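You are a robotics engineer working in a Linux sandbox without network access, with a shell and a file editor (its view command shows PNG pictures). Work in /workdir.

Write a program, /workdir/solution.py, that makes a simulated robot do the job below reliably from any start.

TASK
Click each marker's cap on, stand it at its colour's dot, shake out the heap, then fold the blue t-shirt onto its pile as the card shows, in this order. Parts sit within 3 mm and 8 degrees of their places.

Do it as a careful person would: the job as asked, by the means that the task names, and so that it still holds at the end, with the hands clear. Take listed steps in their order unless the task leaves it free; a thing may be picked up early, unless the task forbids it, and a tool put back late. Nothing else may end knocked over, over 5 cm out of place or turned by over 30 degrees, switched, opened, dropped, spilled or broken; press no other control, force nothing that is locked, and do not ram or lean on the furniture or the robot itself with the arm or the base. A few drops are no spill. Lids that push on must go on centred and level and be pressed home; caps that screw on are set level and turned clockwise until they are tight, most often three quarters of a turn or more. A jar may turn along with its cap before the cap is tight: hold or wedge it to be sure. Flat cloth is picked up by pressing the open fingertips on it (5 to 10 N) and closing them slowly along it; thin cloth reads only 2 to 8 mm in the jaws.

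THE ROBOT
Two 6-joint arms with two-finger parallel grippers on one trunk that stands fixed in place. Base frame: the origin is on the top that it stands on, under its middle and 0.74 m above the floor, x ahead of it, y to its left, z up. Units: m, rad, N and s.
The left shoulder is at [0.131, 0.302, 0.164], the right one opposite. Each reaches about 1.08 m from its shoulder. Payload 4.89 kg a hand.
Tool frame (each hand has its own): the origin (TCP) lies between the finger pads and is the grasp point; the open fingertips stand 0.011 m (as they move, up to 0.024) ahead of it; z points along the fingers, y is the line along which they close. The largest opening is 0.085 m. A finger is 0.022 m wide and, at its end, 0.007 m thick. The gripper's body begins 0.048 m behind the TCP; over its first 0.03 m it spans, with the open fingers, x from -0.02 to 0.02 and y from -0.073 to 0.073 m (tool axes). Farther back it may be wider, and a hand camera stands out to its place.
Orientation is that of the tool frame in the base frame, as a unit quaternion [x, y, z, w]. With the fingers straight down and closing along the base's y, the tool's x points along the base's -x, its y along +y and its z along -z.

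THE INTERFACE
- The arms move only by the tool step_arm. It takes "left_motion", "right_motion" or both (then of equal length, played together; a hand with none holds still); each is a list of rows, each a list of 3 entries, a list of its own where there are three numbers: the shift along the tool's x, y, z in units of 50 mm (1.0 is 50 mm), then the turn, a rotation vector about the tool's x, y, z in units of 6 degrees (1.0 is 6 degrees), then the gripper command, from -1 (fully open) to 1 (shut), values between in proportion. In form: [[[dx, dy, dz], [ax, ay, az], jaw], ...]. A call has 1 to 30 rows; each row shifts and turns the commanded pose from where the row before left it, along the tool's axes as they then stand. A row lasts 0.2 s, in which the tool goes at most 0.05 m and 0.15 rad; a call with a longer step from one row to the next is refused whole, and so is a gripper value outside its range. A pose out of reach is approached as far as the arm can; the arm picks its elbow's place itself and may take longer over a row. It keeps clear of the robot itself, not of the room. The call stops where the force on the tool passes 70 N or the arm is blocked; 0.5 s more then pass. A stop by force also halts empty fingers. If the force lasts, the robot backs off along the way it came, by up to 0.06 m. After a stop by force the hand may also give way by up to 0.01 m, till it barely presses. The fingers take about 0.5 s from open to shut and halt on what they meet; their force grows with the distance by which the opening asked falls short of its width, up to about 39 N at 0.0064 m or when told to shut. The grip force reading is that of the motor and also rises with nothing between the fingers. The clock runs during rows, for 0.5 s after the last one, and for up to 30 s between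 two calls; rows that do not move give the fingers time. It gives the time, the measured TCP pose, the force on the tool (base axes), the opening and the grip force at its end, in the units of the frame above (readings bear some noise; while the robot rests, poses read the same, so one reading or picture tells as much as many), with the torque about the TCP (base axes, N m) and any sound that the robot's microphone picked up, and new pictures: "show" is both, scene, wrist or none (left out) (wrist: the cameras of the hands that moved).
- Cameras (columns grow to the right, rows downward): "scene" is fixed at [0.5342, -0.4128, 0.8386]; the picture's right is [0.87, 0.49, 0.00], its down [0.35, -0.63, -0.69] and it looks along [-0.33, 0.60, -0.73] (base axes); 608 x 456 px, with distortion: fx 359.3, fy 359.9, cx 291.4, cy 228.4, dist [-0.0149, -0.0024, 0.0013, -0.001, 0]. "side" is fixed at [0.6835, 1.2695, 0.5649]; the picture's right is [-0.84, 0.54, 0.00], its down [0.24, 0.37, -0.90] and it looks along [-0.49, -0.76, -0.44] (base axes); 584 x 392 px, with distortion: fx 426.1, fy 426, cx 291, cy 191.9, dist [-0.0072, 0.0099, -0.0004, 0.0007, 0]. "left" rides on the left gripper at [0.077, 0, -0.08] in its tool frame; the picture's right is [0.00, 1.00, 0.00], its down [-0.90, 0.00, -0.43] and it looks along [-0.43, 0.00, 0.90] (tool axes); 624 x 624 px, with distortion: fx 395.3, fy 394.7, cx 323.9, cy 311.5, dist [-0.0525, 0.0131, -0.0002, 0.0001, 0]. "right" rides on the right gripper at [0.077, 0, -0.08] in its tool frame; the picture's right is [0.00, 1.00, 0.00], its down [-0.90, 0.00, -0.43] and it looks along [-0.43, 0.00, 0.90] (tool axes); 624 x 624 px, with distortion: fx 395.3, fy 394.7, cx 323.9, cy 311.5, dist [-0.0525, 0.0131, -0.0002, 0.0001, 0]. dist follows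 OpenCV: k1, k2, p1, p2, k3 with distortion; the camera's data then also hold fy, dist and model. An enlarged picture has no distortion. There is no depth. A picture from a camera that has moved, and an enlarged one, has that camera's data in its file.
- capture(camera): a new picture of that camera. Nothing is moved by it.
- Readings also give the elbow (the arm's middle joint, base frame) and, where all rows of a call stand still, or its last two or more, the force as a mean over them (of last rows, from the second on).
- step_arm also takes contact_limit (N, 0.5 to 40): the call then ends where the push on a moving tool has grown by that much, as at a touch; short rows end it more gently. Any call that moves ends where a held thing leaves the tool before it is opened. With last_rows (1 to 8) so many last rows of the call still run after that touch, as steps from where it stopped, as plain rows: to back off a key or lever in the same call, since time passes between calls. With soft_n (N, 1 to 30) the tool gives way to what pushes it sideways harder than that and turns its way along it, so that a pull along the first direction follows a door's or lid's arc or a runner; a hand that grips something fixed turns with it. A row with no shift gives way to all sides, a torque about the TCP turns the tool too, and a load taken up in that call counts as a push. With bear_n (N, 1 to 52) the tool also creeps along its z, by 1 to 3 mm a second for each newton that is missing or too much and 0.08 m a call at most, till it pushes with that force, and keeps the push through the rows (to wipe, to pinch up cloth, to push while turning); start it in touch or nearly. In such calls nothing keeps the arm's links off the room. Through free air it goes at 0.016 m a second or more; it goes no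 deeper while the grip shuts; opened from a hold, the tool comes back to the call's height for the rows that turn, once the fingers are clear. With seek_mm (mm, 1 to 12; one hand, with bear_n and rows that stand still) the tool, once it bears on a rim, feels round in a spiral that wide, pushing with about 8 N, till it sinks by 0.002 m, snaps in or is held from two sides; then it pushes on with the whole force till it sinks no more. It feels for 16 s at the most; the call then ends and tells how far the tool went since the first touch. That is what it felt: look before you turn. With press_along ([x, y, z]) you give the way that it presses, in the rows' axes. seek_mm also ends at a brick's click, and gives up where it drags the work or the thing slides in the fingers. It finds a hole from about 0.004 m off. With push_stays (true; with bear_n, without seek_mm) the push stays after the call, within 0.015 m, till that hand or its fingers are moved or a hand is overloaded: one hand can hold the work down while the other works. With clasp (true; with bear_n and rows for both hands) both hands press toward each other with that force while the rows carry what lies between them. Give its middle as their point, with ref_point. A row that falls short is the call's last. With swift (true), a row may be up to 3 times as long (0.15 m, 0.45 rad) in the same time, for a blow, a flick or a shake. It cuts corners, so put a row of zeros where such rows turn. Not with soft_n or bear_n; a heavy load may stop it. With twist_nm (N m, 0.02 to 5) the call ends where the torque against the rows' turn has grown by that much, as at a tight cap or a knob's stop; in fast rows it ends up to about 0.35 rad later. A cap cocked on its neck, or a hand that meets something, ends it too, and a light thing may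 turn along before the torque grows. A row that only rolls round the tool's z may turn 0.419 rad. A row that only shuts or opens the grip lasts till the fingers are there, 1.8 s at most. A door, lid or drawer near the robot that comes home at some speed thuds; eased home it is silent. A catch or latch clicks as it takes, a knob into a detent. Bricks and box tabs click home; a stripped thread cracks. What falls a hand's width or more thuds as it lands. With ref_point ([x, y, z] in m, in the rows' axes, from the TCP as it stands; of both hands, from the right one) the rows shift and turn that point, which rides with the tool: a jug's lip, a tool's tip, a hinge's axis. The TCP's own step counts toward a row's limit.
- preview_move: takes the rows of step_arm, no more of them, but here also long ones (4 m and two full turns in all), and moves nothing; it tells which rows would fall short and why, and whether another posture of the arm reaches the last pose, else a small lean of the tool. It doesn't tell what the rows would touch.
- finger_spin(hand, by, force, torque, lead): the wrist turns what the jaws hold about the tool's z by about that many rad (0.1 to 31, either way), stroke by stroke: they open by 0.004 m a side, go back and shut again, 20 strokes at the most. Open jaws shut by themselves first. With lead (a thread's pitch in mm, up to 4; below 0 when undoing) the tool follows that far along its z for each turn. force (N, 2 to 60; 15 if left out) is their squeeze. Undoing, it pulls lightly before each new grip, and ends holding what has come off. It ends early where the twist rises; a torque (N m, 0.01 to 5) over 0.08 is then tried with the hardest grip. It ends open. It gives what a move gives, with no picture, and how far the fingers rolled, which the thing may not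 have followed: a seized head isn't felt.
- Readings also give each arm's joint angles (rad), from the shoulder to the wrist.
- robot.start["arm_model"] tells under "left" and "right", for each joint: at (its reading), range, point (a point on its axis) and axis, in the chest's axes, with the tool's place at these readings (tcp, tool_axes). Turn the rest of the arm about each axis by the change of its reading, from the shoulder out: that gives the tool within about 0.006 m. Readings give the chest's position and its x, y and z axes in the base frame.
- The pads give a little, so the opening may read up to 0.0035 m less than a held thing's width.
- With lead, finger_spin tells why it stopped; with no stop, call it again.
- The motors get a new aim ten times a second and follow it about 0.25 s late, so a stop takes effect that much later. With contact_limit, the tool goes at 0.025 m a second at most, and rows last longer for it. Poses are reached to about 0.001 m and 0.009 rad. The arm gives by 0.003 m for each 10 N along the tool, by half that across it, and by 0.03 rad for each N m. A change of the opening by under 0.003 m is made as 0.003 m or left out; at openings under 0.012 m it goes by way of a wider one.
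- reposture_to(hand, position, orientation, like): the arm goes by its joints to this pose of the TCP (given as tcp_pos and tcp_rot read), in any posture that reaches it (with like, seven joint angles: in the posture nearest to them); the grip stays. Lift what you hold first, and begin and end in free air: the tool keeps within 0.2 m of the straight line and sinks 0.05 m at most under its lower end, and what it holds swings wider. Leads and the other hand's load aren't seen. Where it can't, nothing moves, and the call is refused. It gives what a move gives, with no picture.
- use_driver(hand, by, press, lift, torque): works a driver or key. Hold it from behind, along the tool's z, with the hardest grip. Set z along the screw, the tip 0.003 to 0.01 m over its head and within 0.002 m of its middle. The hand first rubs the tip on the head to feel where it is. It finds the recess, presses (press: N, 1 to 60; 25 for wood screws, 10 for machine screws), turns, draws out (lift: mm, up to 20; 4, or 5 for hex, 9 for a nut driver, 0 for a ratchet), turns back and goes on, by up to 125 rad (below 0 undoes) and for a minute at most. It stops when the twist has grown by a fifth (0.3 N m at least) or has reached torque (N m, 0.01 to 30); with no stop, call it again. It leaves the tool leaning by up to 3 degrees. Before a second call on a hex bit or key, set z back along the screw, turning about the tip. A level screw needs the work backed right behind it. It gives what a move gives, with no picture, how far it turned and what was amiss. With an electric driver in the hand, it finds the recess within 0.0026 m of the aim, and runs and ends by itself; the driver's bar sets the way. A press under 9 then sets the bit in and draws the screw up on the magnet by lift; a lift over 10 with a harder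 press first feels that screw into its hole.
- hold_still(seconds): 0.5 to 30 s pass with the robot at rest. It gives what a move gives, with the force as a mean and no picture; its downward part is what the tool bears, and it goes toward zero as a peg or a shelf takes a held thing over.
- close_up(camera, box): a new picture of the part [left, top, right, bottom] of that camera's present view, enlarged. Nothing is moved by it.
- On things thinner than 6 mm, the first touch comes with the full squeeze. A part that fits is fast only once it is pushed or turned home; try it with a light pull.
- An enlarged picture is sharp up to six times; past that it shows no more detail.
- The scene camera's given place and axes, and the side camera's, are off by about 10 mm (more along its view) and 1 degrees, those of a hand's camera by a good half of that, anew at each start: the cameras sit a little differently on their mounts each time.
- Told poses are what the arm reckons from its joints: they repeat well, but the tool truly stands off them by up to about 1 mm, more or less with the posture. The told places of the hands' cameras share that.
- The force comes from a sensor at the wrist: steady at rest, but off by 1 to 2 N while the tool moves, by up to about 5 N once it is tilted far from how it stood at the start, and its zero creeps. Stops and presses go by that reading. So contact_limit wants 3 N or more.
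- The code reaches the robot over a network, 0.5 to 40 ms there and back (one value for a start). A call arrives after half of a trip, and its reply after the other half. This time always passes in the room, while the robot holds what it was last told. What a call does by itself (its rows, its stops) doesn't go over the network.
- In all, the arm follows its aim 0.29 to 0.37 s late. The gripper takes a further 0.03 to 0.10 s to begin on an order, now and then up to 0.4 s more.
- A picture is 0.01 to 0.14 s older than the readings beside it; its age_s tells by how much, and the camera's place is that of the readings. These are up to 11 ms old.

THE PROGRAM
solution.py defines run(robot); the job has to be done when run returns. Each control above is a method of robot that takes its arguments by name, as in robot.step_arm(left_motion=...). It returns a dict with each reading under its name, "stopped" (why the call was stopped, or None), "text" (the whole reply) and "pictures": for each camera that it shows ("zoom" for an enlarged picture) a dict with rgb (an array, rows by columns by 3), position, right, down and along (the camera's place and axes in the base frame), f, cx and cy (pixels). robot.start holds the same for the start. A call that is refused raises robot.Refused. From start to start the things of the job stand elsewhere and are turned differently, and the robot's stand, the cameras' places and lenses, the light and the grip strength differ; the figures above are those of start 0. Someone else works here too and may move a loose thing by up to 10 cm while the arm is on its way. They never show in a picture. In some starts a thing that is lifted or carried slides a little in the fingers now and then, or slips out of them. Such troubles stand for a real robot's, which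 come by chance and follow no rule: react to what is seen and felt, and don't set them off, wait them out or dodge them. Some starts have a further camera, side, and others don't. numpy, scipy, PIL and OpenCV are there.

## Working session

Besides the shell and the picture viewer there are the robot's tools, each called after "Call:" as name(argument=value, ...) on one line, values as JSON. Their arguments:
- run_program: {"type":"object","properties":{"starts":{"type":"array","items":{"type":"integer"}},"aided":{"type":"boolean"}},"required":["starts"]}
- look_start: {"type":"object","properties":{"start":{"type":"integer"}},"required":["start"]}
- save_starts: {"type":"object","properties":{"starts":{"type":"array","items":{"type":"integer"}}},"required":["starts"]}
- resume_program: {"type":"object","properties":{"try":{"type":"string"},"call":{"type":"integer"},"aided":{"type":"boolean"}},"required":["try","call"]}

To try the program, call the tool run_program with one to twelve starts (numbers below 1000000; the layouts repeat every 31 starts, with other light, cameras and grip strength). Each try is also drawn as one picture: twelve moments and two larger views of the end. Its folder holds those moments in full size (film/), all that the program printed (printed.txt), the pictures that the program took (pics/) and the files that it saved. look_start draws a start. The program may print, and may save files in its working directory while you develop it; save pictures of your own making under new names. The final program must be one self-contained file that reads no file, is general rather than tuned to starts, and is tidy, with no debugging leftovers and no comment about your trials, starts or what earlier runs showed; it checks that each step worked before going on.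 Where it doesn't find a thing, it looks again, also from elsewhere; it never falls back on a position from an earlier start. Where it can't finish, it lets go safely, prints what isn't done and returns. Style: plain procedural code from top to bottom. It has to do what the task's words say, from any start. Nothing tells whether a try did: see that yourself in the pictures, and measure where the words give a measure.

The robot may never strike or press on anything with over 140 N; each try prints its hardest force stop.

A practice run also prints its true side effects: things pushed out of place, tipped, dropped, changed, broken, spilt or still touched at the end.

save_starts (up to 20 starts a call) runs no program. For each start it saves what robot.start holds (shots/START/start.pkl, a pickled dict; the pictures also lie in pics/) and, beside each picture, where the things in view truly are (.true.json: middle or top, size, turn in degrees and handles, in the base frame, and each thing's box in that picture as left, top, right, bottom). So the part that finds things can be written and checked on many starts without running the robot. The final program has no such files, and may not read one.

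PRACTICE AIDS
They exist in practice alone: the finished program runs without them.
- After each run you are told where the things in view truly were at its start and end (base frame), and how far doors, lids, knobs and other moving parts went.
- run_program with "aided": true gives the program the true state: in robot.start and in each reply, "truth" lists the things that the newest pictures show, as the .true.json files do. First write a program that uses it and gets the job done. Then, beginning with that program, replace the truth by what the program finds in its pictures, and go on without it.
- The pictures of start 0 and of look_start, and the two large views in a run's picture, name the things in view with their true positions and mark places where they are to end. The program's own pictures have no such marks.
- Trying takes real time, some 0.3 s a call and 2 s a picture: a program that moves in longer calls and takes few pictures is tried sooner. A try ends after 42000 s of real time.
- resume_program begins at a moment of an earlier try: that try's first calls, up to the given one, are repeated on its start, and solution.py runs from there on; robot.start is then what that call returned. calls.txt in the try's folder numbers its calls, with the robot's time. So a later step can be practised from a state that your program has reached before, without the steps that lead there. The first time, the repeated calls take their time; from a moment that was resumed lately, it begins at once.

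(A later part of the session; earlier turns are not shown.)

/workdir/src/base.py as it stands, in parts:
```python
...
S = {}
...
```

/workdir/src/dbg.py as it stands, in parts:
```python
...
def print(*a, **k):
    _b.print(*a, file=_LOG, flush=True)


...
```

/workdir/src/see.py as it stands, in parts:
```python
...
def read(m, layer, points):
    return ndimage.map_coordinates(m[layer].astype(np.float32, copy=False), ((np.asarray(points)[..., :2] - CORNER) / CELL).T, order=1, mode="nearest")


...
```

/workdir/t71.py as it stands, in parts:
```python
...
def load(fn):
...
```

View /workdir/tmp/a.png

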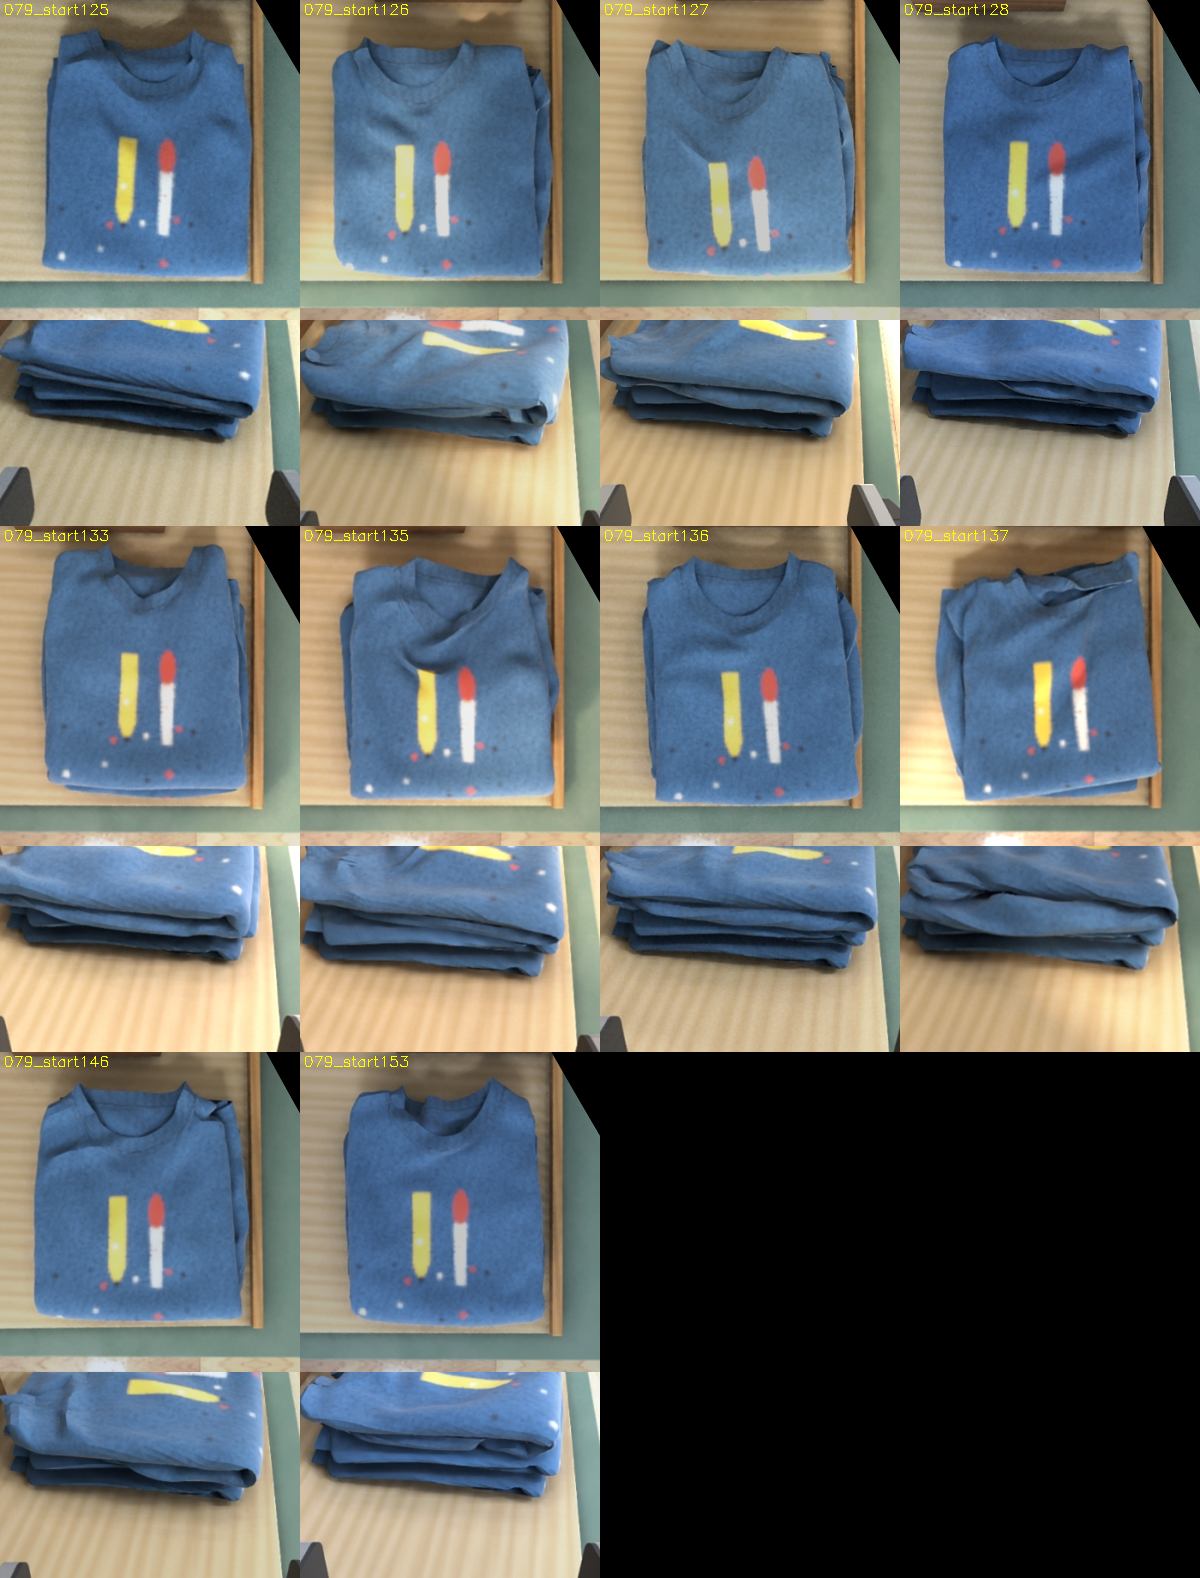

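```bash
cd /workdir && cat t64.py; python t64.py 079_start132 079_start134; grep -h -E "^open|^span" runs/079_start13[24]/log.txt | cut -c1-170
```

```text
"""table stages in fixed frame with pinch spots: t64.py dirs..."""
from tsee import *
import os,re
n=270; rows=[]
for a in sys.argv[1:]:
  r,_,first=a.partition(':')
  for dr in sorted(glob.glob(f'runs/{r}')):
    log=open(dr+'/log.txt').read(); ims=[]
    parts=re.split(r'\n\[(?:diag|flat|flatter|stuck|strip|one|x|table)\]',log)[1:]
    fs=[f for f in sorted(glob.glob(dr+'/v*.pkl'),key=lambda f:int(re.search(r'/v(\d+)',f).group(1))) if re.search(r'_(diag|flat|flatter|stuck|strip|one|x|table)\.pkl',f)]
    for f,part in list(zip(fs,parts))[int(first or 0):]:
        d=pickle.load(open(f,'rb')); setup(d); t=d['truth'] or {}
        c,half=np.array([0.27,0.50])+d['shift'][:2],0.36
        g=np.dstack([*np.meshgrid(c[0]+np.linspace(-half,half,n),c[1]+np.linspace(-half,half,n),indexing='ij'),np.full((n,n),0.005)])
        im=np.zeros((n,n,3),np.uint8)
        for v in d['views']:
            ok=warp(v,g,255-255*v['hidden'])==255; im[ok]=warp(v,g)[ok]
        im=np.ascontiguousarray(im[:,:,::-1]); px=lambda p: tuple(int(x) for x in (((np.array(p[:2])-c)/half/2+0.5)*n)[::-1])
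        for p in t.get('own_corners',[])[:2]: cv2.circle(im,px(p),2,(0,0,255),-1)
        if 'neck' in t: cv2.circle(im,px(t['neck']),2,(255,0,255),-1)
        q=re.search(r'\[(?:pinch|slide) (.*?)\] t=.*?\| l (\[.*?\]).*?\| r (\[.*?\])',part)
        if q:
            for h,k in (('l[',2),('r[',3)):
                if h in q.group(1): cv2.circle(im,px(eval(q.group(k))),4,(0,255,255),1)
        cv2.putText(im,f[5:-4].replace('start',''),(3,12),0,0.4,(0,255,255),1)
        ims.append(im)
    rows+=ims
W=int(os.environ.get('W',6)); rows+=[np.zeros((n,n,3),np.uint8)]*(-len(rows)%W)
cv2.imwrite('tmp/a.png',np.vstack([np.hstack(rows[i:i+W]) for i in range(0,len(rows),W)]))
open [0.166 0.351 1.592] [0.348 0.4   1.85 ] 0.00 print 9.0 | 1 91 1.00 | -1 72 0.43 rim 0.035
span 0.3703181328679945 0.3710672031007964 [-0.5 -1.  -1.4] [0.7 1.5 0.3]
open [0.313 0.362 1.706] [0.348 0.4   1.85 ] 0.77 print 0.0 | 1 102 1.00 | -1 98 1.00 rim 0.026
open [0.323 0.348 1.699] [0.348 0.4   1.85 ] 0.82 print 0.0 | 1 100 1.00 | -1 97 1.00 rim 0.013
open [0.329 0.334 1.688] [0.348 0.4   1.85 ] 0.81 print 0.0 | 1 96 0.77 | -1 96 1.00 rim 0.001
span 0.32555989080147874 0.35148503156613903 [ 0.7 -1.9 -0.4] [0.9 2.6 1.1]
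open [0.314 0.358 1.773] [0.348 0.4   1.85 ] 0.00 print 9.0 | 1 102 1.00 | -1 97 0.66 rim 0.011
span 0.34189278524909605 0.3727615638396443 [ 1.4 -2.8 -0.9] [0.4 2.4 0.8]
open [0.323 0.347 1.751] [0.348 0.4   1.85 ] 0.68 print 0.0 | 1 101 1.00 | -1 94 0.77 rim 0.004
open [0.367 0.364 1.854] [0.348 0.4   1.85 ] 0.69 print 0.0 | 1 106 1.00 | -1 103 1.00 rim 0.004
open [0.19  0.337 1.739] [0.348 0.4   1.85 ] 0.46 print 0.0 | 1 99 0.32 | -1 74 0.00 rim -0.004
span 0.35606227518091194 0.3738238258948981 [-0.4 -0.8 -0.5] [0.8 0.8 0.6]
open [0.326 0.359 1.736] [0.348 0.4   1.85 ] 0.62 print 0.0 | 1 102 1.00 | -1 97 0.89 rim 0.019
open [0.362 0.358 1.803] [0.348 0.4   1.85 ] 0.81 print 0.0 | 1 102 1.00 | -1 104 1.00 rim 0.006
open [0.362 0.382 1.796] [0.348 0.4   1.85 ] 0.76 print 0.0 | 1 103 1.00 | -1 104 1.00 rim 0.031
span 0.34840537498810764 0.37244808903360493 [ 1.1 -1.6 -0.7] [0.9 1.4 0.8]
open [0.317 0.373 1.746] [0.348 0.4   1.85 ] 0.00 print 9.0 | 1 104 1.00 | -1 97 0.55 rim 0.030
span 0.2813674165471566 0.37203293326653813 [ 1.3 -1.4 -0.4] [1.  1.4 0.8]
open [0.307 0.346 1.692] [0.348 0.4   1.85 ] 0.67 print 0.0 | 1 99 1.00 | -1 94 1.00 rim 0.013
open [0.333 0.335 1.741] [0.348 0.4   1.85 ] 0.88 print 0.0 | 1 99 1.00 | -1 99 1.00 rim -0.007
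open [0.329 0.374 1.741] [0.348 0.4   1.85 ] 0.81 print 0.0 | 1 99 1.00 | -1 101 1.00 rim 0.033
open [0.197 0.307 1.615] [0.348 0.4   1.85 ] 0.00 print 9.0 | 1 101 0.28 | -1 72 0.00 rim -0.014
span 0.3576666488437205 0.37253554153848617 [-0.3 -0.8 -0.6] [-0.7 -0.2 -3.2]
open [0.249 0.318 1.56 ] [0.348 0.4   1.85 ] 0.61 print 0.0 | 1 90 0.92 | -1 89 1.00 rim 0.004
open [0.22  0.31  1.487] [0.348 0.4   1.85 ] 0.61 print 0.0 | 1 86 1.00 | -1 83 0.66 rim -0.017
span 0.30477716210402095 0.37378849590136853 [-0.3 -1.7 -0.5] [-1.   1.1 -3.1]
open [0.307 0.322 1.661] [0.348 0.4   1.85 ] 0.00 print 9.0 | 1 97 1.00 | -1 92 1.00 rim -0.006
span 0.2888448514139083 0.37158502768224594 [-0.7 -1.5 -0.7] [-0.6  0.9 -2.9]
open [0.326 0.392 1.842] [0.348 0.4   1.85 ] 0.86 print 0.0 | 1 106 1.00 | -1 100 0.55 rim 0.033
open [0.325 0.392 1.84 ] [0.348 0.4   1.85 ] 0.86 print 0.0 | 1 106 1.00 | -1 100 0.55 rim 0.034
open [0.326 0.391 1.838] [0.348 0.4   1.85 ] 0.85 print 0.0 | 1 106 1.00 | -1 97 0.51 rim 0.034
open [0.238 0.3   1.772] [0.348 0.4   1.85 ] 0.46 print 0.0 | 1 98 0.55 | -1 74 0.43 rim -0.047
span 0.330603222310034 0.3725153488974991 [-0.9 -1.4 -0.2] [-0.8  0.7 -3.3]
open [0.303 0.352 1.685] [0.348 0.4   1.85 ] 0.63 print 0.0 | 1 99 1.00 | -1 94 1.00 rim 0.020
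open [0.305 0.352 1.686] [0.348 0.4   1.85 ] 0.61 print 0.0 | 1 99 1.00 | -1 95 1.00 rim 0.020
open [0.096 0.34  1.571] [0.348 0.4   1.85 ] 0.48 print 0.0 | 1 92 1.00 | -1 70 0.66 rim 0.027
span 0.3490297456515437 0.3723493133896862 [-1.  -1.6  0.1] [-0.5  0.7 -2.4]
open [0.302 0.351 1.653] [0.348 0.4   1.85 ] 0.59 print 0.0 | 1 97 0.89 | -1 95 1.00 rim 0.024
open [0.302 0.351 1.65 ] [0.348 0.4   1.85 ] 0.58 print 0.0 | 1 98 0.89 | -1 95 1.00 rim 0.025
```

View /workdir/tmp/a.png

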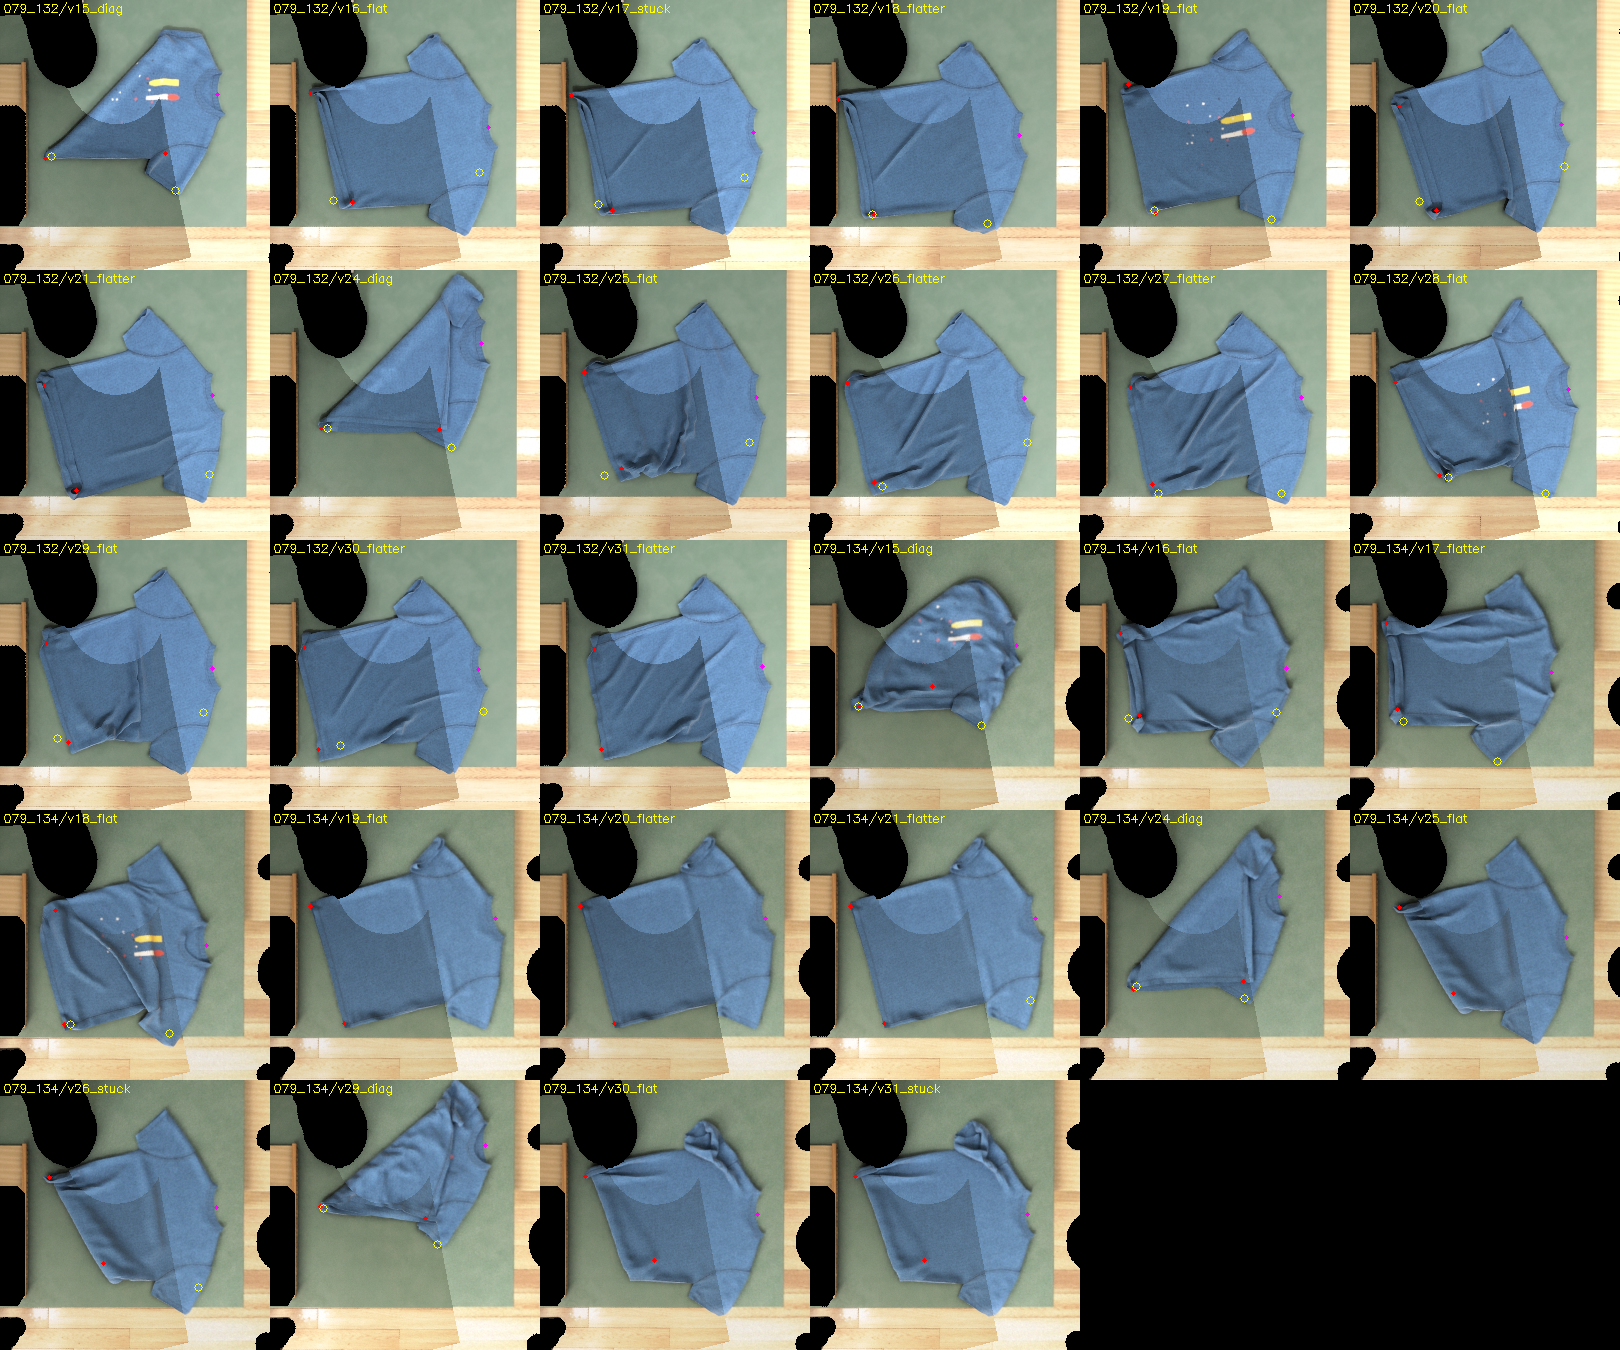

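```bash
cd /workdir && cat src/b1.py src/b2.py; grep -h -A1 -E "^open" runs/079*/log.txt | grep -v truth | grep -E "^open|^span" | awk '/^span/{s=$2" "$3} /^open/{print s, $0; s=""}' | grep -E "^0" | cut -c1-150 | sed -E 's/([0-9]\.[0-9]{3})[0-9]+/\1/g'; python t64.py 079_start146 079_start133 079_start137 079_start135
```

```text
def run(robot):
    begin(robot)
    prepare()
    def job():
        quick_setup()
        pretend_slid()
        try:
            fold_shirt()
            print("RESULT ok")
        except Stuck:
            inspect()
    guarded(job)


def run(robot):
    global V
    begin(robot)
    V = {}
    S["dice"] = np.random.default_rng(START)
    def job():
        quick_setup()
        pretend_slid()
        find_pile()
        shake_out(*find_heap())
        S["tag"] = "diag"
        for k in range(5):
            m = inspect()
            next_step(m, [])
            lie = match(m, *side_piece(1))[0]
            if k < 4:
                V["lead"], V["side"] = [(0.075, 0), (0.02, 0), (-0.03, 0), (0, 0.05)][(k + ORDER.index(START)) % 4]
                S["tag"] = "flat"
                if not attempt(spread, m, lie, 1):
                    attempt(put_shirt_down)
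                    attempt(release, 0.04, HANDS)
        shake_out(*sleeve_hold(m, match(m, *side_piece(-1))[0], -1))
        S["tag"] = "diag"
        next_step(inspect(), [])
    guarded(job)


ORDER = [0, 1, 5, 6, 4, 8, 9, 10, 2, 3, 13, 29]
```

View /workdir/tmp/a.png

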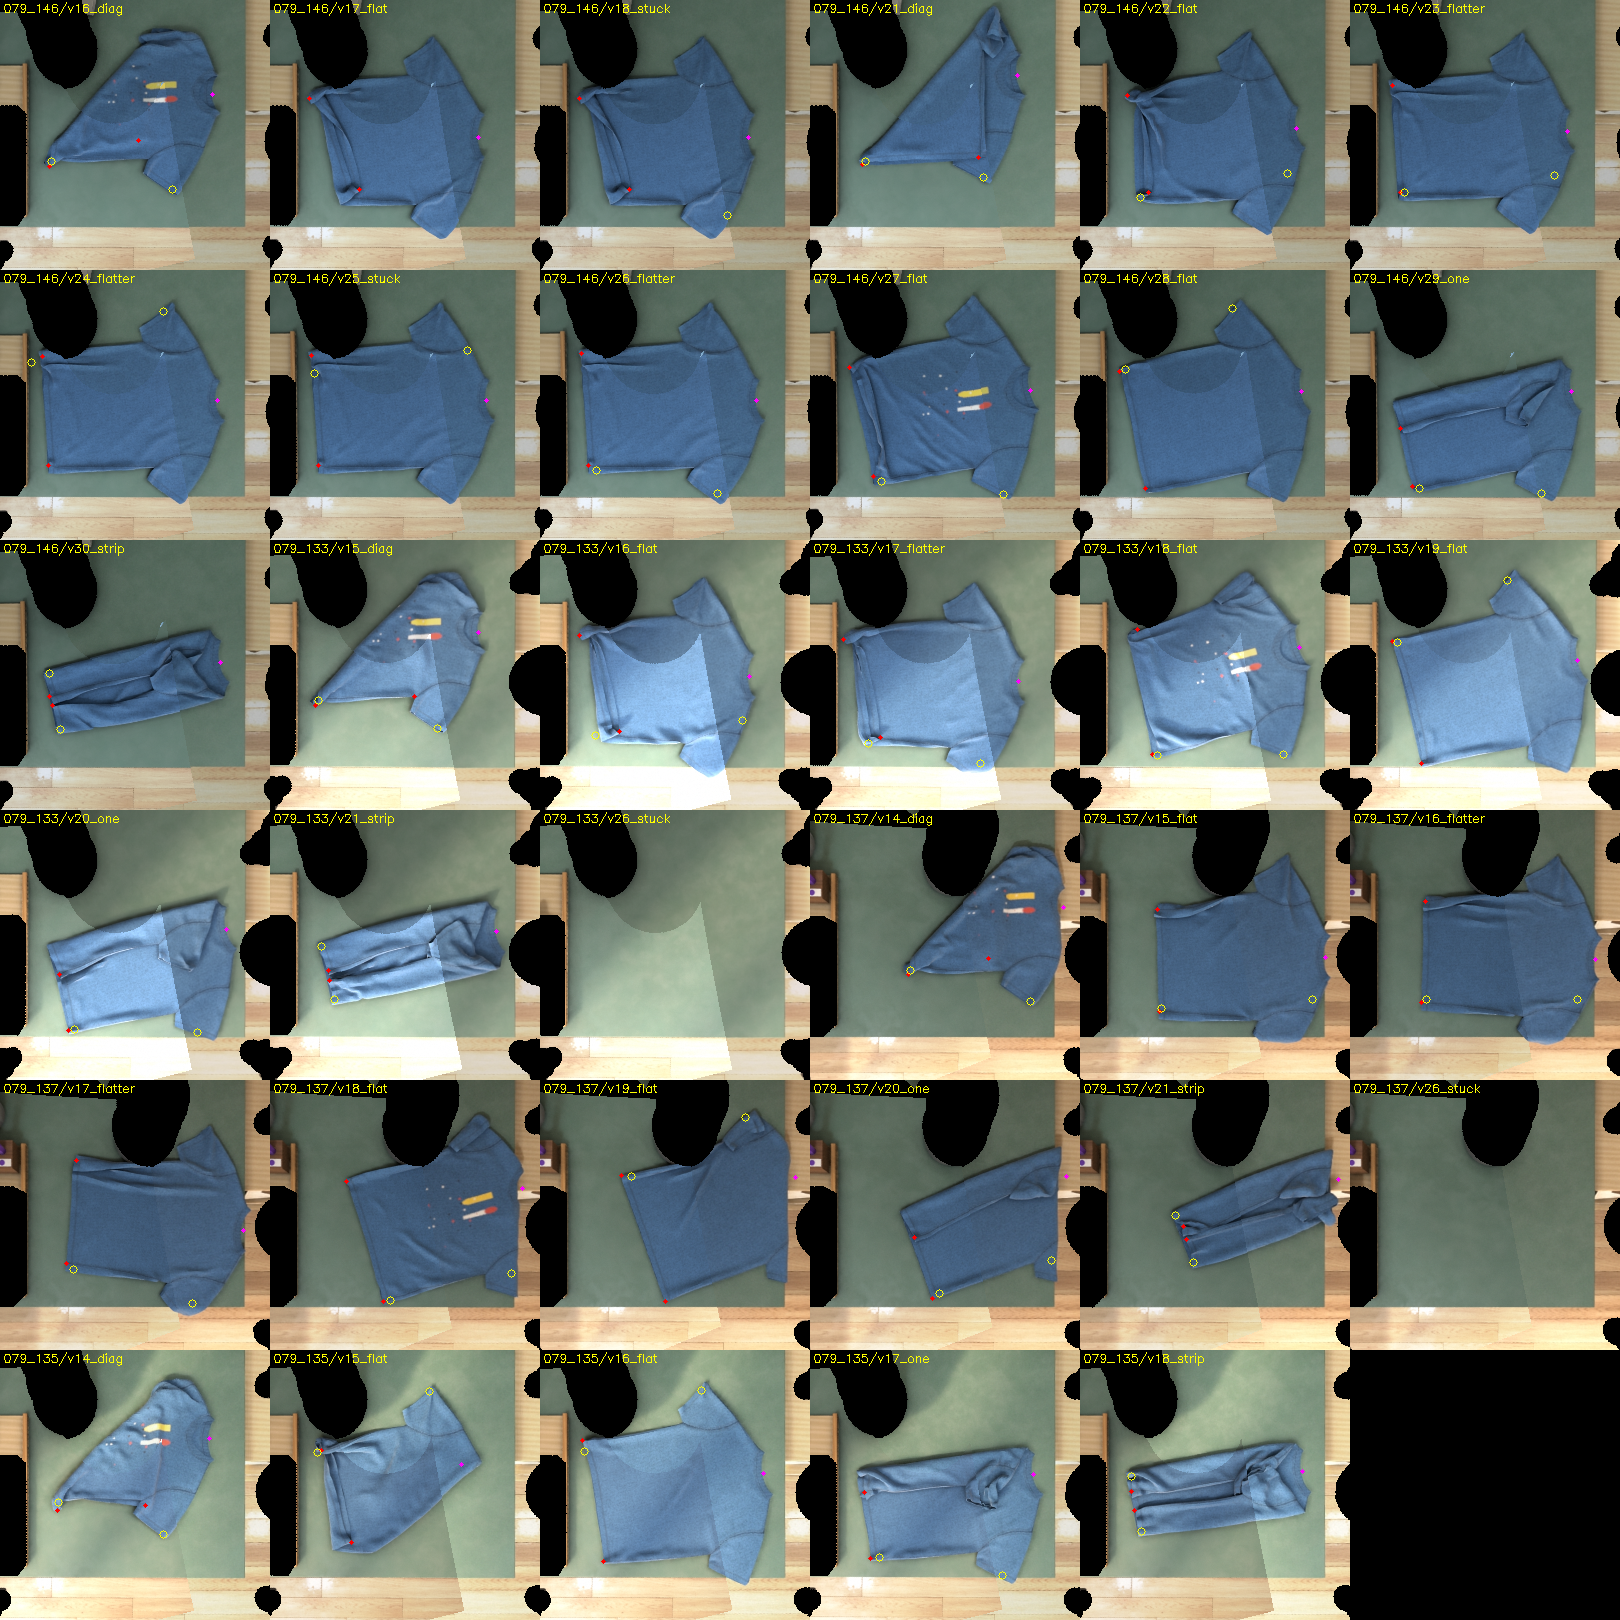

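```bash
cd /workdir && cat > t78.py <<'E'
"""each spread: pinch, span, outcome"""
import sys,glob,numpy as np,pickle,re
from t71 import load
for d in [d for r in sys.argv[1:] for d in sorted(glob.glob(f'runs/{r}*'))]:
    log=open(d+'/log.txt').read()
    parts=re.split(r'\n\[(?:diag|flat|flatter|stuck|strip|one|x|table)\]',log)
    fs=[f for f in sorted(glob.glob(d+'/v*.pkl'),key=lambda f:int(re.search(r'/v(\d+)',f).group(1))) if re.search(r'_(diag|flat|flatter|stuck|strip|one|x|table)\.pkl',f)]
    for k,fn in enumerate(fs):
        if not fn.endswith('_flat.pkl'): continue
        G,m=load(fn); S=G['S']
        if m is None: print(fn,'none'); continue
        P=re.findall(r'\[pinch (.*?) cost.*?\| l (\[.*?\]).*?w([\d.]+) \| r (\[.*?\]).*?w([\d.]+)',parts[k])[-1]
        sp=re.search(r'span ([\d.]+) ([\d.]+) \[(.*?)\] \[(.*?)\]',parts[k]); var=re.search(r'variant (.*)',parts[k])
        t0=pickle.load(open(fs[k-1],'rb'))['truth']; t=pickle.load(open(fn,'rb'))['truth']
        edge,out=G['outline']([1,-1]); lie,mi=G['match'](m,edge,out,G['ABOUT_AHEAD'])
        ok=~np.isnan(mi)&(G['on_shirt'](lie,*edge.T)[:,:2]<S['table'][1]+0.015).all(1)
        share=((mi[ok]<0.01)&(mi[ok]>-0.02)).sum()/max(ok.sum(),100); goal=G['best_lie']()
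        hem=sorted([np.array(G['in_shirt'](lie,p)) for p in t['own_corners'][:2]],key=lambda p:p[1])
        print(f"{fn[5:-9].replace('start',''):12s} from {fs[k-1].split('_')[-1][:-4]:7s} dy {S['shift'][1]:+.2f} r{float(P[4])*1e4:3.0f} l{float(P[2])*1e4:3.0f}",re.sub(r'[\s.]+',' ',P[0]),
              sp and f"sp {float(sp[1]):.3f} {float(sp[2]):.3f} T{(float(sp[4].split()[1])-float(sp[3].split()[1]))/2:.1f}",
              f"-> {share:.2f} open {t['lies_open']:.2f} ang {lie[2]*57.3:.0f}/{goal[2]*57.3:.0f} d{((lie-goal)[:2]*1e3).round().astype(int)} hem {(hem[0]*1e3).round().astype(int)} {(hem[1]*1e3).round().astype(int)}",var[1] if var else '')
E
python t78.py 077 078 079
```

```text
077_63/v16   from diag    dy +0.00 r 55 l 19 r[90 31 ] l[235 15 ] None -> 0.76 open 0.90 ang 99/104 d[ -7 -50] hem [  43 -164] [ -4 132] 
077_64/v15   from diag    dy +0.05 r 48 l 16 r[95 15 ] l[240 15 ] None -> 0.71 open 0.89 ang 97/106 d[-24 -61] hem [  24 -161] [ 95 126] 
077_67/v16   from diag    dy +0.00 r 39 l 20 r[90 30 ] l[235 15 ] None -> 0.72 open 0.92 ang 98/104 d[-18 -32] hem [  18 -162] [  2 145] 
077_68/v15   from diag    dy +0.00 r 69 l 23 r[91 46 ] l[236 -0 ] None -> 0.62 open 0.87 ang 96/104 d[-17 -87] hem [  59 -185] [ -5 105] 
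077_69/v15   from diag    dy +0.00 r 36 l 24 r[91 30 ] l[236 0 ] None -> 0.68 open 0.92 ang 98/104 d[ -7 -37] hem [  17 -179] [  1 143] 
077_70/v15   from diag    dy +0.10 r 43 l 47 r[109 30 ] l[234 15 ] None -> 0.59 open 0.88 ang 99/106 d[-14 -71] hem [  46 -151] [  2 127] 
077_73/v15   from diag    dy +0.10 r 33 l 15 r[110 31 ] l[255 -30 ] None -> 0.77 open 0.93 ang 99/106 d[  3 -47] hem [  20 -185] [ -2 139] 
077_76/v16   from diag    dy -0.10 r 45 l 16 r[275 -15 ] l[240 15 ] None -> 0.76 open 0.92 ang 93/100 d[ -4 -47] hem [  17 -168] [  3 156] 
077_78/v15   from diag    dy -0.00 r 48 l 32 r[92 31 ] l[237 15 ] None -> 0.59 open 0.85 ang 98/104 d[-21 -55] hem [ 32 -96] [ 83 148] 
077_78/v17   from stuck   dy -0.00 r 24 l 28 r[105 15 ] l[250 15 ] None -> 0.61 open 0.70 ang 105/104 d[  25 -123] hem [ 120 -113] [115 121] 
077_80/v15   from diag    dy -0.00 r 40 l 36 r[92 31 ] l[237 -0 ] None -> 0.84 open 0.95 ang 101/104 d[  2 -38] hem [  31 -184] [ -1 152] 
078_102/v15  from diag    dy +0.10 r 65 l 27 r[103 30 ] l[248 -0 ] None -> 0.56 open 0.82 ang 86/106 d[-111  -89] hem [  66 -100] [ 39 138] 
078_102/v16  from flat    dy +0.10 r 24 l 20 r[85 16 ] l[231 15 ] None -> 0.68 open 0.89 ang 103/106 d[ -4 -42] hem [  31 -163] [  7 131] 
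078_102/v17  from flat    dy +0.10 r 31 l 27 r[103 15 ] l[247 15 ] None -> 0.73 open 0.91 ang 101/106 d[-39 -37] hem [  13 -132] [ 46 145] 
078_102/v20  from flatter dy +0.10 r 61 l 24 r[103 15 ] l[247 15 ] None -> 0.88 open 0.96 ang 101/106 d[-20 -22] hem [  14 -154] [ -3 157] 
078_102/v21  from flat    dy +0.10 r 24 l 31 r[101 15 ] l[246 15 ] None -> 0.97 open 0.98 ang 104/106 d[-17 -14] hem [   1 -164] [  3 170] 
078_107/v15  from diag    dy -0.10 r 19 l 15 r[269 -30 ] l[233 15 ] None -> 0.75 open 0.91 ang 96/100 d[ 10 -31] hem [  51 -173] [  3 143] 
078_108/v15  from diag    dy -0.00 r 23 l 20 r[109 30 ] l[234 15 ] None -> 0.68 open 0.90 ang 102/104 d[ 16 -47] hem [  65 -183] [ -3 124] 
078_109/v15  from diag    dy -0.00 r 19 l 15 r[93 30 ] l[238 -0 ] None -> 0.84 open 0.95 ang 99/104 d[ -1 -34] hem [   7 -171] [  1 157] 
078_81/v16   from diag    dy +0.10 r 40 l 23 r[113 30 ] l[258 -31 ] None -> 0.74 open 0.92 ang 97/106 d[-31 -50] hem [  10 -153] [  1 148] 
078_81/v19   from flatter dy +0.10 r 23 l 48 r[96 16 ] l[241 15 ] None -> 0.79 open 0.96 ang 104/106 d[-28 -16] hem [  -1 -160] [ -6 176] 
078_81/v20   from flat    dy +0.10 r 23 l 23 r[105 30 ] l[250 15 ] None -> 0.94 open 0.99 ang 103/106 d[ -8 -10] hem [   1 -165] [ -1 176] 
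078_82/v15   from diag    dy -0.00 r 29 l 24 r[103 30 ] l[228 -0 ] None -> 0.76 open 0.93 ang 99/104 d[-13 -34] hem [  20 -167] [ 23 115] 
078_83/v15   from diag    dy -0.10 r 24 l 29 r[271 -30 ] l[236 0 ] None -> 0.65 open 0.88 ang 99/100 d[ 11 -44] hem [  55 -180] [  0 121] 
078_83/v20   from diag    dy -0.10 r 33 l 20 r[290 -31 ] l[235 15 ] None -> 0.56 open 0.74 ang 91/100 d[-24 -63] hem [  68 -153] [163  97] 
078_85/v16   from diag    dy +0.10 r 52 l 20 r[110 30 ] l[234 15 ] None -> 0.66 open 0.84 ang 92/106 d[-63 -76] hem [  28 -118] [142 115] 
078_85/v17   from flat    dy +0.10 r 28 l 41 r[95 15 ] l[240 15 ] None -> 0.56 open 0.82 ang 102/106 d[ -2 -93] hem [ 150 -164] [ 93 177] 
078_85/v18   from flat    dy +0.10 r 52 l 36 r[108 15 ] l[252 15 ] None -> 0.58 open 0.85 ang 102/106 d[-16 -63] hem [  86 -141] [129 162] 
078_85/v19   from flat    dy +0.10 r 48 l 20 r[107 30 ] l[252 15 ] None -> 0.71 open 0.81 ang 97/106 d[-12 -93] hem [ 125 -185] [175 152] 
078_86/v15   from diag    dy +0.05 r 20 l 20 r[95 15 ] l[240 15 ] None -> 0.52 open 0.88 ang 100/106 d[ -4 -48] hem [  24 -121] [ 36 148] 
078_86/v16   from flat    dy +0.05 r 23 l 36 r[100 15 ] l[245 15 ] None -> 0.44 open 0.85 ang 102/106 d[-11 -47] hem [  25 -133] [ 29 138] 
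078_86/v17   from flat    dy +0.05 r 23 l 32 r[109 15 ] l[255 15 ] None -> 0.54 open 0.87 ang 101/106 d[ -4 -57] hem [  33 -128] [ 35 141] 
078_86/v18   from flat    dy +0.05 r 23 l 43 r[104 15 ] l[248 15 ] None -> 0.54 open 0.83 ang 105/106 d[ 10 -60] hem [  48 -131] [ 69 124] 
078_86/v19   from flat    dy +0.05 r 29 l 43 r[109 30 ] l[254 15 ] None -> 0.56 open 0.81 ang 100/106 d[  3 -89] hem [  75 -120] [ 60 127] 
078_88/v16   from diag    dy +0.10 r 27 l 20 r[94 30 ] l[239 15 ] None -> 0.67 open 0.89 ang 100/106 d[ -7 -60] hem [  63 -167] [ -1 123] 
078_88/v21   from flatter dy +0.10 r 20 l 27 r[96 15 ] l[241 15 ] None -> 0.76 open 0.93 ang 106/106 d[-16  -9] hem [   2 -171] [  2 163] 
078_88/v22   from flat    dy +0.10 r 25 l 20 r[106 30 ] l[251 15 ] None -> 0.96 open 0.98 ang 103/106 d[ -9 -13] hem [   4 -172] [ -1 169] 
078_88/v24   from flatter dy +0.10 r 25 l 25 r[103 31 ] l[248 15 ] None -> 0.94 open 0.98 ang 104/106 d[-14  -9] hem [   5 -168] [  2 168] 
078_88/v25   from flat    dy +0.10 r 25 l 25 r[104 30 ] l[249 15 ] None -> 0.99 open 0.99 ang 102/106 d[-10 -17] hem [   5 -164] [ -3 172] 
078_90/v15   from diag    dy +0.00 r 53 l 21 r[92 30 ] l[236 -0 ] None -> 0.70 open 0.92 ang 97/104 d[-18 -41] hem [  18 -168] [  4 142] 
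078_99/v16   from diag    dy +0.00 r 27 l 20 r[99 15 ] l[244 14 ] None -> 0.90 open 0.93 ang 97/104 d[-24 -35] hem [   3 -160] [ 13 152] 
079_125/v16  from diag    dy +0.00 r 27 l 15 r[107 30 ] l[252 -30 ] sp 0.360 0.360 T1.5 -> 0.72 open 0.92 ang 99/104 d[  4 -35] hem [  16 -186] [  0 144] 
079_126/v15  from diag    dy +0.05 r 36 l 20 r[93 15 ] l[238 15 ] sp 0.360 0.362 T-0.4 -> 0.93 open 0.95 ang 103/106 d[ -3 -26] hem [  20 -170] [  7 143] 
079_127/v17  from diag    dy +0.05 r 23 l 32 r[93 15 ] l[238 15 ] sp 0.355 0.374 T-0.1 -> 0.91 open 0.94 ang 103/106 d[-15 -20] hem [   1 -136] [ 20 156] 
079_128/v18  from diag    dy +0.10 r 25 l 28 r[98 16 ] l[243 -0 ] sp 0.368 0.367 T-0.6 -> 0.95 open 0.96 ang 100/106 d[ -2 -26] hem [   8 -165] [  4 154] 
079_132/v16  from diag    dy +0.10 r 48 l 24 r[111 30 ] l[256 -30 ] sp 0.370 0.371 T1.2 -> 0.77 open 0.92 ang 98/106 d[-35 -38] hem [   7 -154] [ 79 148] 
079_132/v19  from flatter dy +0.10 r 65 l 44 r[96 15 ] l[241 15 ] sp 0.326 0.351 T2.2 -> 0.59 open 0.89 ang 102/106 d[-34 -42] hem [  48 -173] [ 47 178] 
079_132/v20  from flat    dy +0.10 r 41 l 36 r[102 30 ] l[247 15 ] sp 0.342 0.373 T2.6 -> 0.68 open 0.89 ang 100/106 d[-25 -53] hem [  47 -121] [ 96 167] 
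079_132/v25  from diag    dy +0.10 r 20 l 32 r[119 30 ] l[244 -0 ] sp 0.356 0.374 T0.8 -> 0.62 open 0.88 ang 99/106 d[-22 -41] hem [  22 -140] [ 79 127] 
079_132/v28  from flatter dy +0.10 r 20 l 53 r[103 30 ] l[248 15 ] sp 0.348 0.372 T1.5 -> 0.59 open 0.87 ang 100/106 d[-32 -27] hem [   7 -106] [ 80 157] 
079_132/v29  from flat    dy +0.10 r 32 l 36 r[104 45 ] l[248 15 ] sp 0.281 0.372 T1.4 -> 0.67 open 0.90 ang 97/106 d[-41 -54] hem [  32 -119] [ 59 152] 
079_133/v16  from diag    dy +0.10 r 41 l 24 r[114 31 ] l[239 15 ] sp 0.360 0.359 T1.0 -> 0.65 open 0.87 ang 93/106 d[-50 -68] hem [  20 -134] [113 128] 
079_133/v18  from flatter dy +0.10 r 41 l 41 r[90 15 ] l[235 15 ] sp 0.320 0.372 T3.2 -> 0.67 open 0.91 ang 107/106 d[-17 -22] hem [  66 -170] [ 10 159] 
079_133/v19  from flat    dy +0.10 r 24 l 44 r[107 30 ] l[252 15 ] sp 0.368 0.368 T0.5 -> 0.98 open 0.99 ang 104/106 d[-2 -8] hem [   1 -170] [  0 163] 
079_134/v16  from diag    dy +0.10 r 32 l 32 r[101 31 ] l[246 15 ] sp 0.358 0.373 T0.3 -> 0.61 open 0.82 ang 89/106 d[-99 -82] hem [ 30 -89] [ 82 129] 
079_134/v18  from flatter dy +0.10 r 40 l 16 r[86 16 ] l[231 15 ] sp 0.305 0.374 T1.4 -> 0.63 open 0.88 ang 95/106 d[-42 -78] hem [  76 -121] [ 73 183] 
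079_134/v19  from flat    dy +0.10 r 28 l 52 r[97 15 ] l[242 15 ] sp 0.289 0.372 T1.2 -> 0.86 open 0.96 ang 106/106 d[-22  -8] hem [   2 -166] [  5 159] 
079_134/v25  from diag    dy +0.10 r 28 l 40 r[98 15 ] l[243 15 ] sp 0.331 0.373 T1.0 -> 0.63 open 0.79 ang 97/106 d[-45 -48] hem [  36 -130] [152 114] 
079_134/v30  from diag    dy +0.10 r 24 l 16 r[132 46 ] l[117 59 ] sp 0.349 0.372 T1.1 -> 0.59 open 0.82 ang 95/106 d[-46 -49] hem [  21 -134] [185 105] 
079_135/v15  from diag    dy +0.10 r 60 l 20 r[130 45 ] l[215 30 ] sp 0.314 0.373 T1.3 -> 0.33 open 0.61 ang 96/106 d[-33 -57] hem [  48 -134] [102 120] 
079_135/v16  from flat    dy +0.10 r 20 l 25 r[156 45 ] l[331 30 ] sp 0.354 0.374 T1.4 -> 0.89 open 0.96 ang 100/106 d[-21 -20] hem [   2 -177] [  3 150] 
079_136/v15  from diag    dy +0.05 r 56 l 31 r[93 15 ] l[238 15 ] sp 0.368 0.365 T0.4 -> 0.94 open 0.96 ang 104/106 d[ -3 -18] hem [   7 -167] [  3 162] 
079_137/v15  from diag    dy -0.10 r 48 l 16 r[292 -30 ] l[237 15 ] sp 0.356 0.373 T-0.3 -> 0.61 open 0.89 ang 90/100 d[-42 -37] hem [  15 -128] [ 18 145] 
079_137/v18  from flatter dy -0.10 r 24 l 52 r[264 -15 ] l[229 15 ] sp 0.346 0.372 T-0.1 -> 0.90 open 0.88 ang 107/100 d[-3 22] hem [   1 -167] [  2 167] 
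079_137/v19  from flat    dy -0.10 r 20 l 52 r[288 -15 ] l[253 15 ] sp 0.342 0.372 T0.5 -> 0.90 open 0.84 ang 110/100 d[-8 43] hem [   8 -182] [  0 174] 
079_146/v17  from diag    dy +0.10 r 48 l 16 r[112 30 ] l[237 15 ] sp 0.361 0.362 T-0.1 -> 0.66 open 0.85 ang 93/106 d[-51 -67] hem [  19 -125] [139 127] 
079_146/v22  from diag    dy +0.10 r 19 l 19 r[119 30 ] l[244 15 ] sp 0.351 0.374 T0.0 -> 0.61 open 0.88 ang 96/106 d[-46 -42] hem [  24 -138] [ 52 128] 
079_146/v27  from flatter dy +0.10 r 29 l 40 r[93 15 ] l[238 15 ] sp 0.357 0.374 T0.2 -> 0.93 open 0.96 ang 101/106 d[-30 -29] hem [   3 -150] [ 11 147] 
079_146/v28  from flat    dy +0.10 r 40 l 45 r[101 15 ] l[247 15 ] sp 0.363 0.362 T-0.2 -> 0.96 open 0.97 ang 102/106 d[-11 -24] hem [   3 -159] [  5 159] 
079_153/v19  from diag    dy -0.05 r 43 l 16 r[291 -30 ] l[236 15 ] sp 0.355 0.373 T0.2 -> 0.95 open 0.95 ang 97/102 d[ -1 -21] hem [   5 -181] [  5 155] 
```

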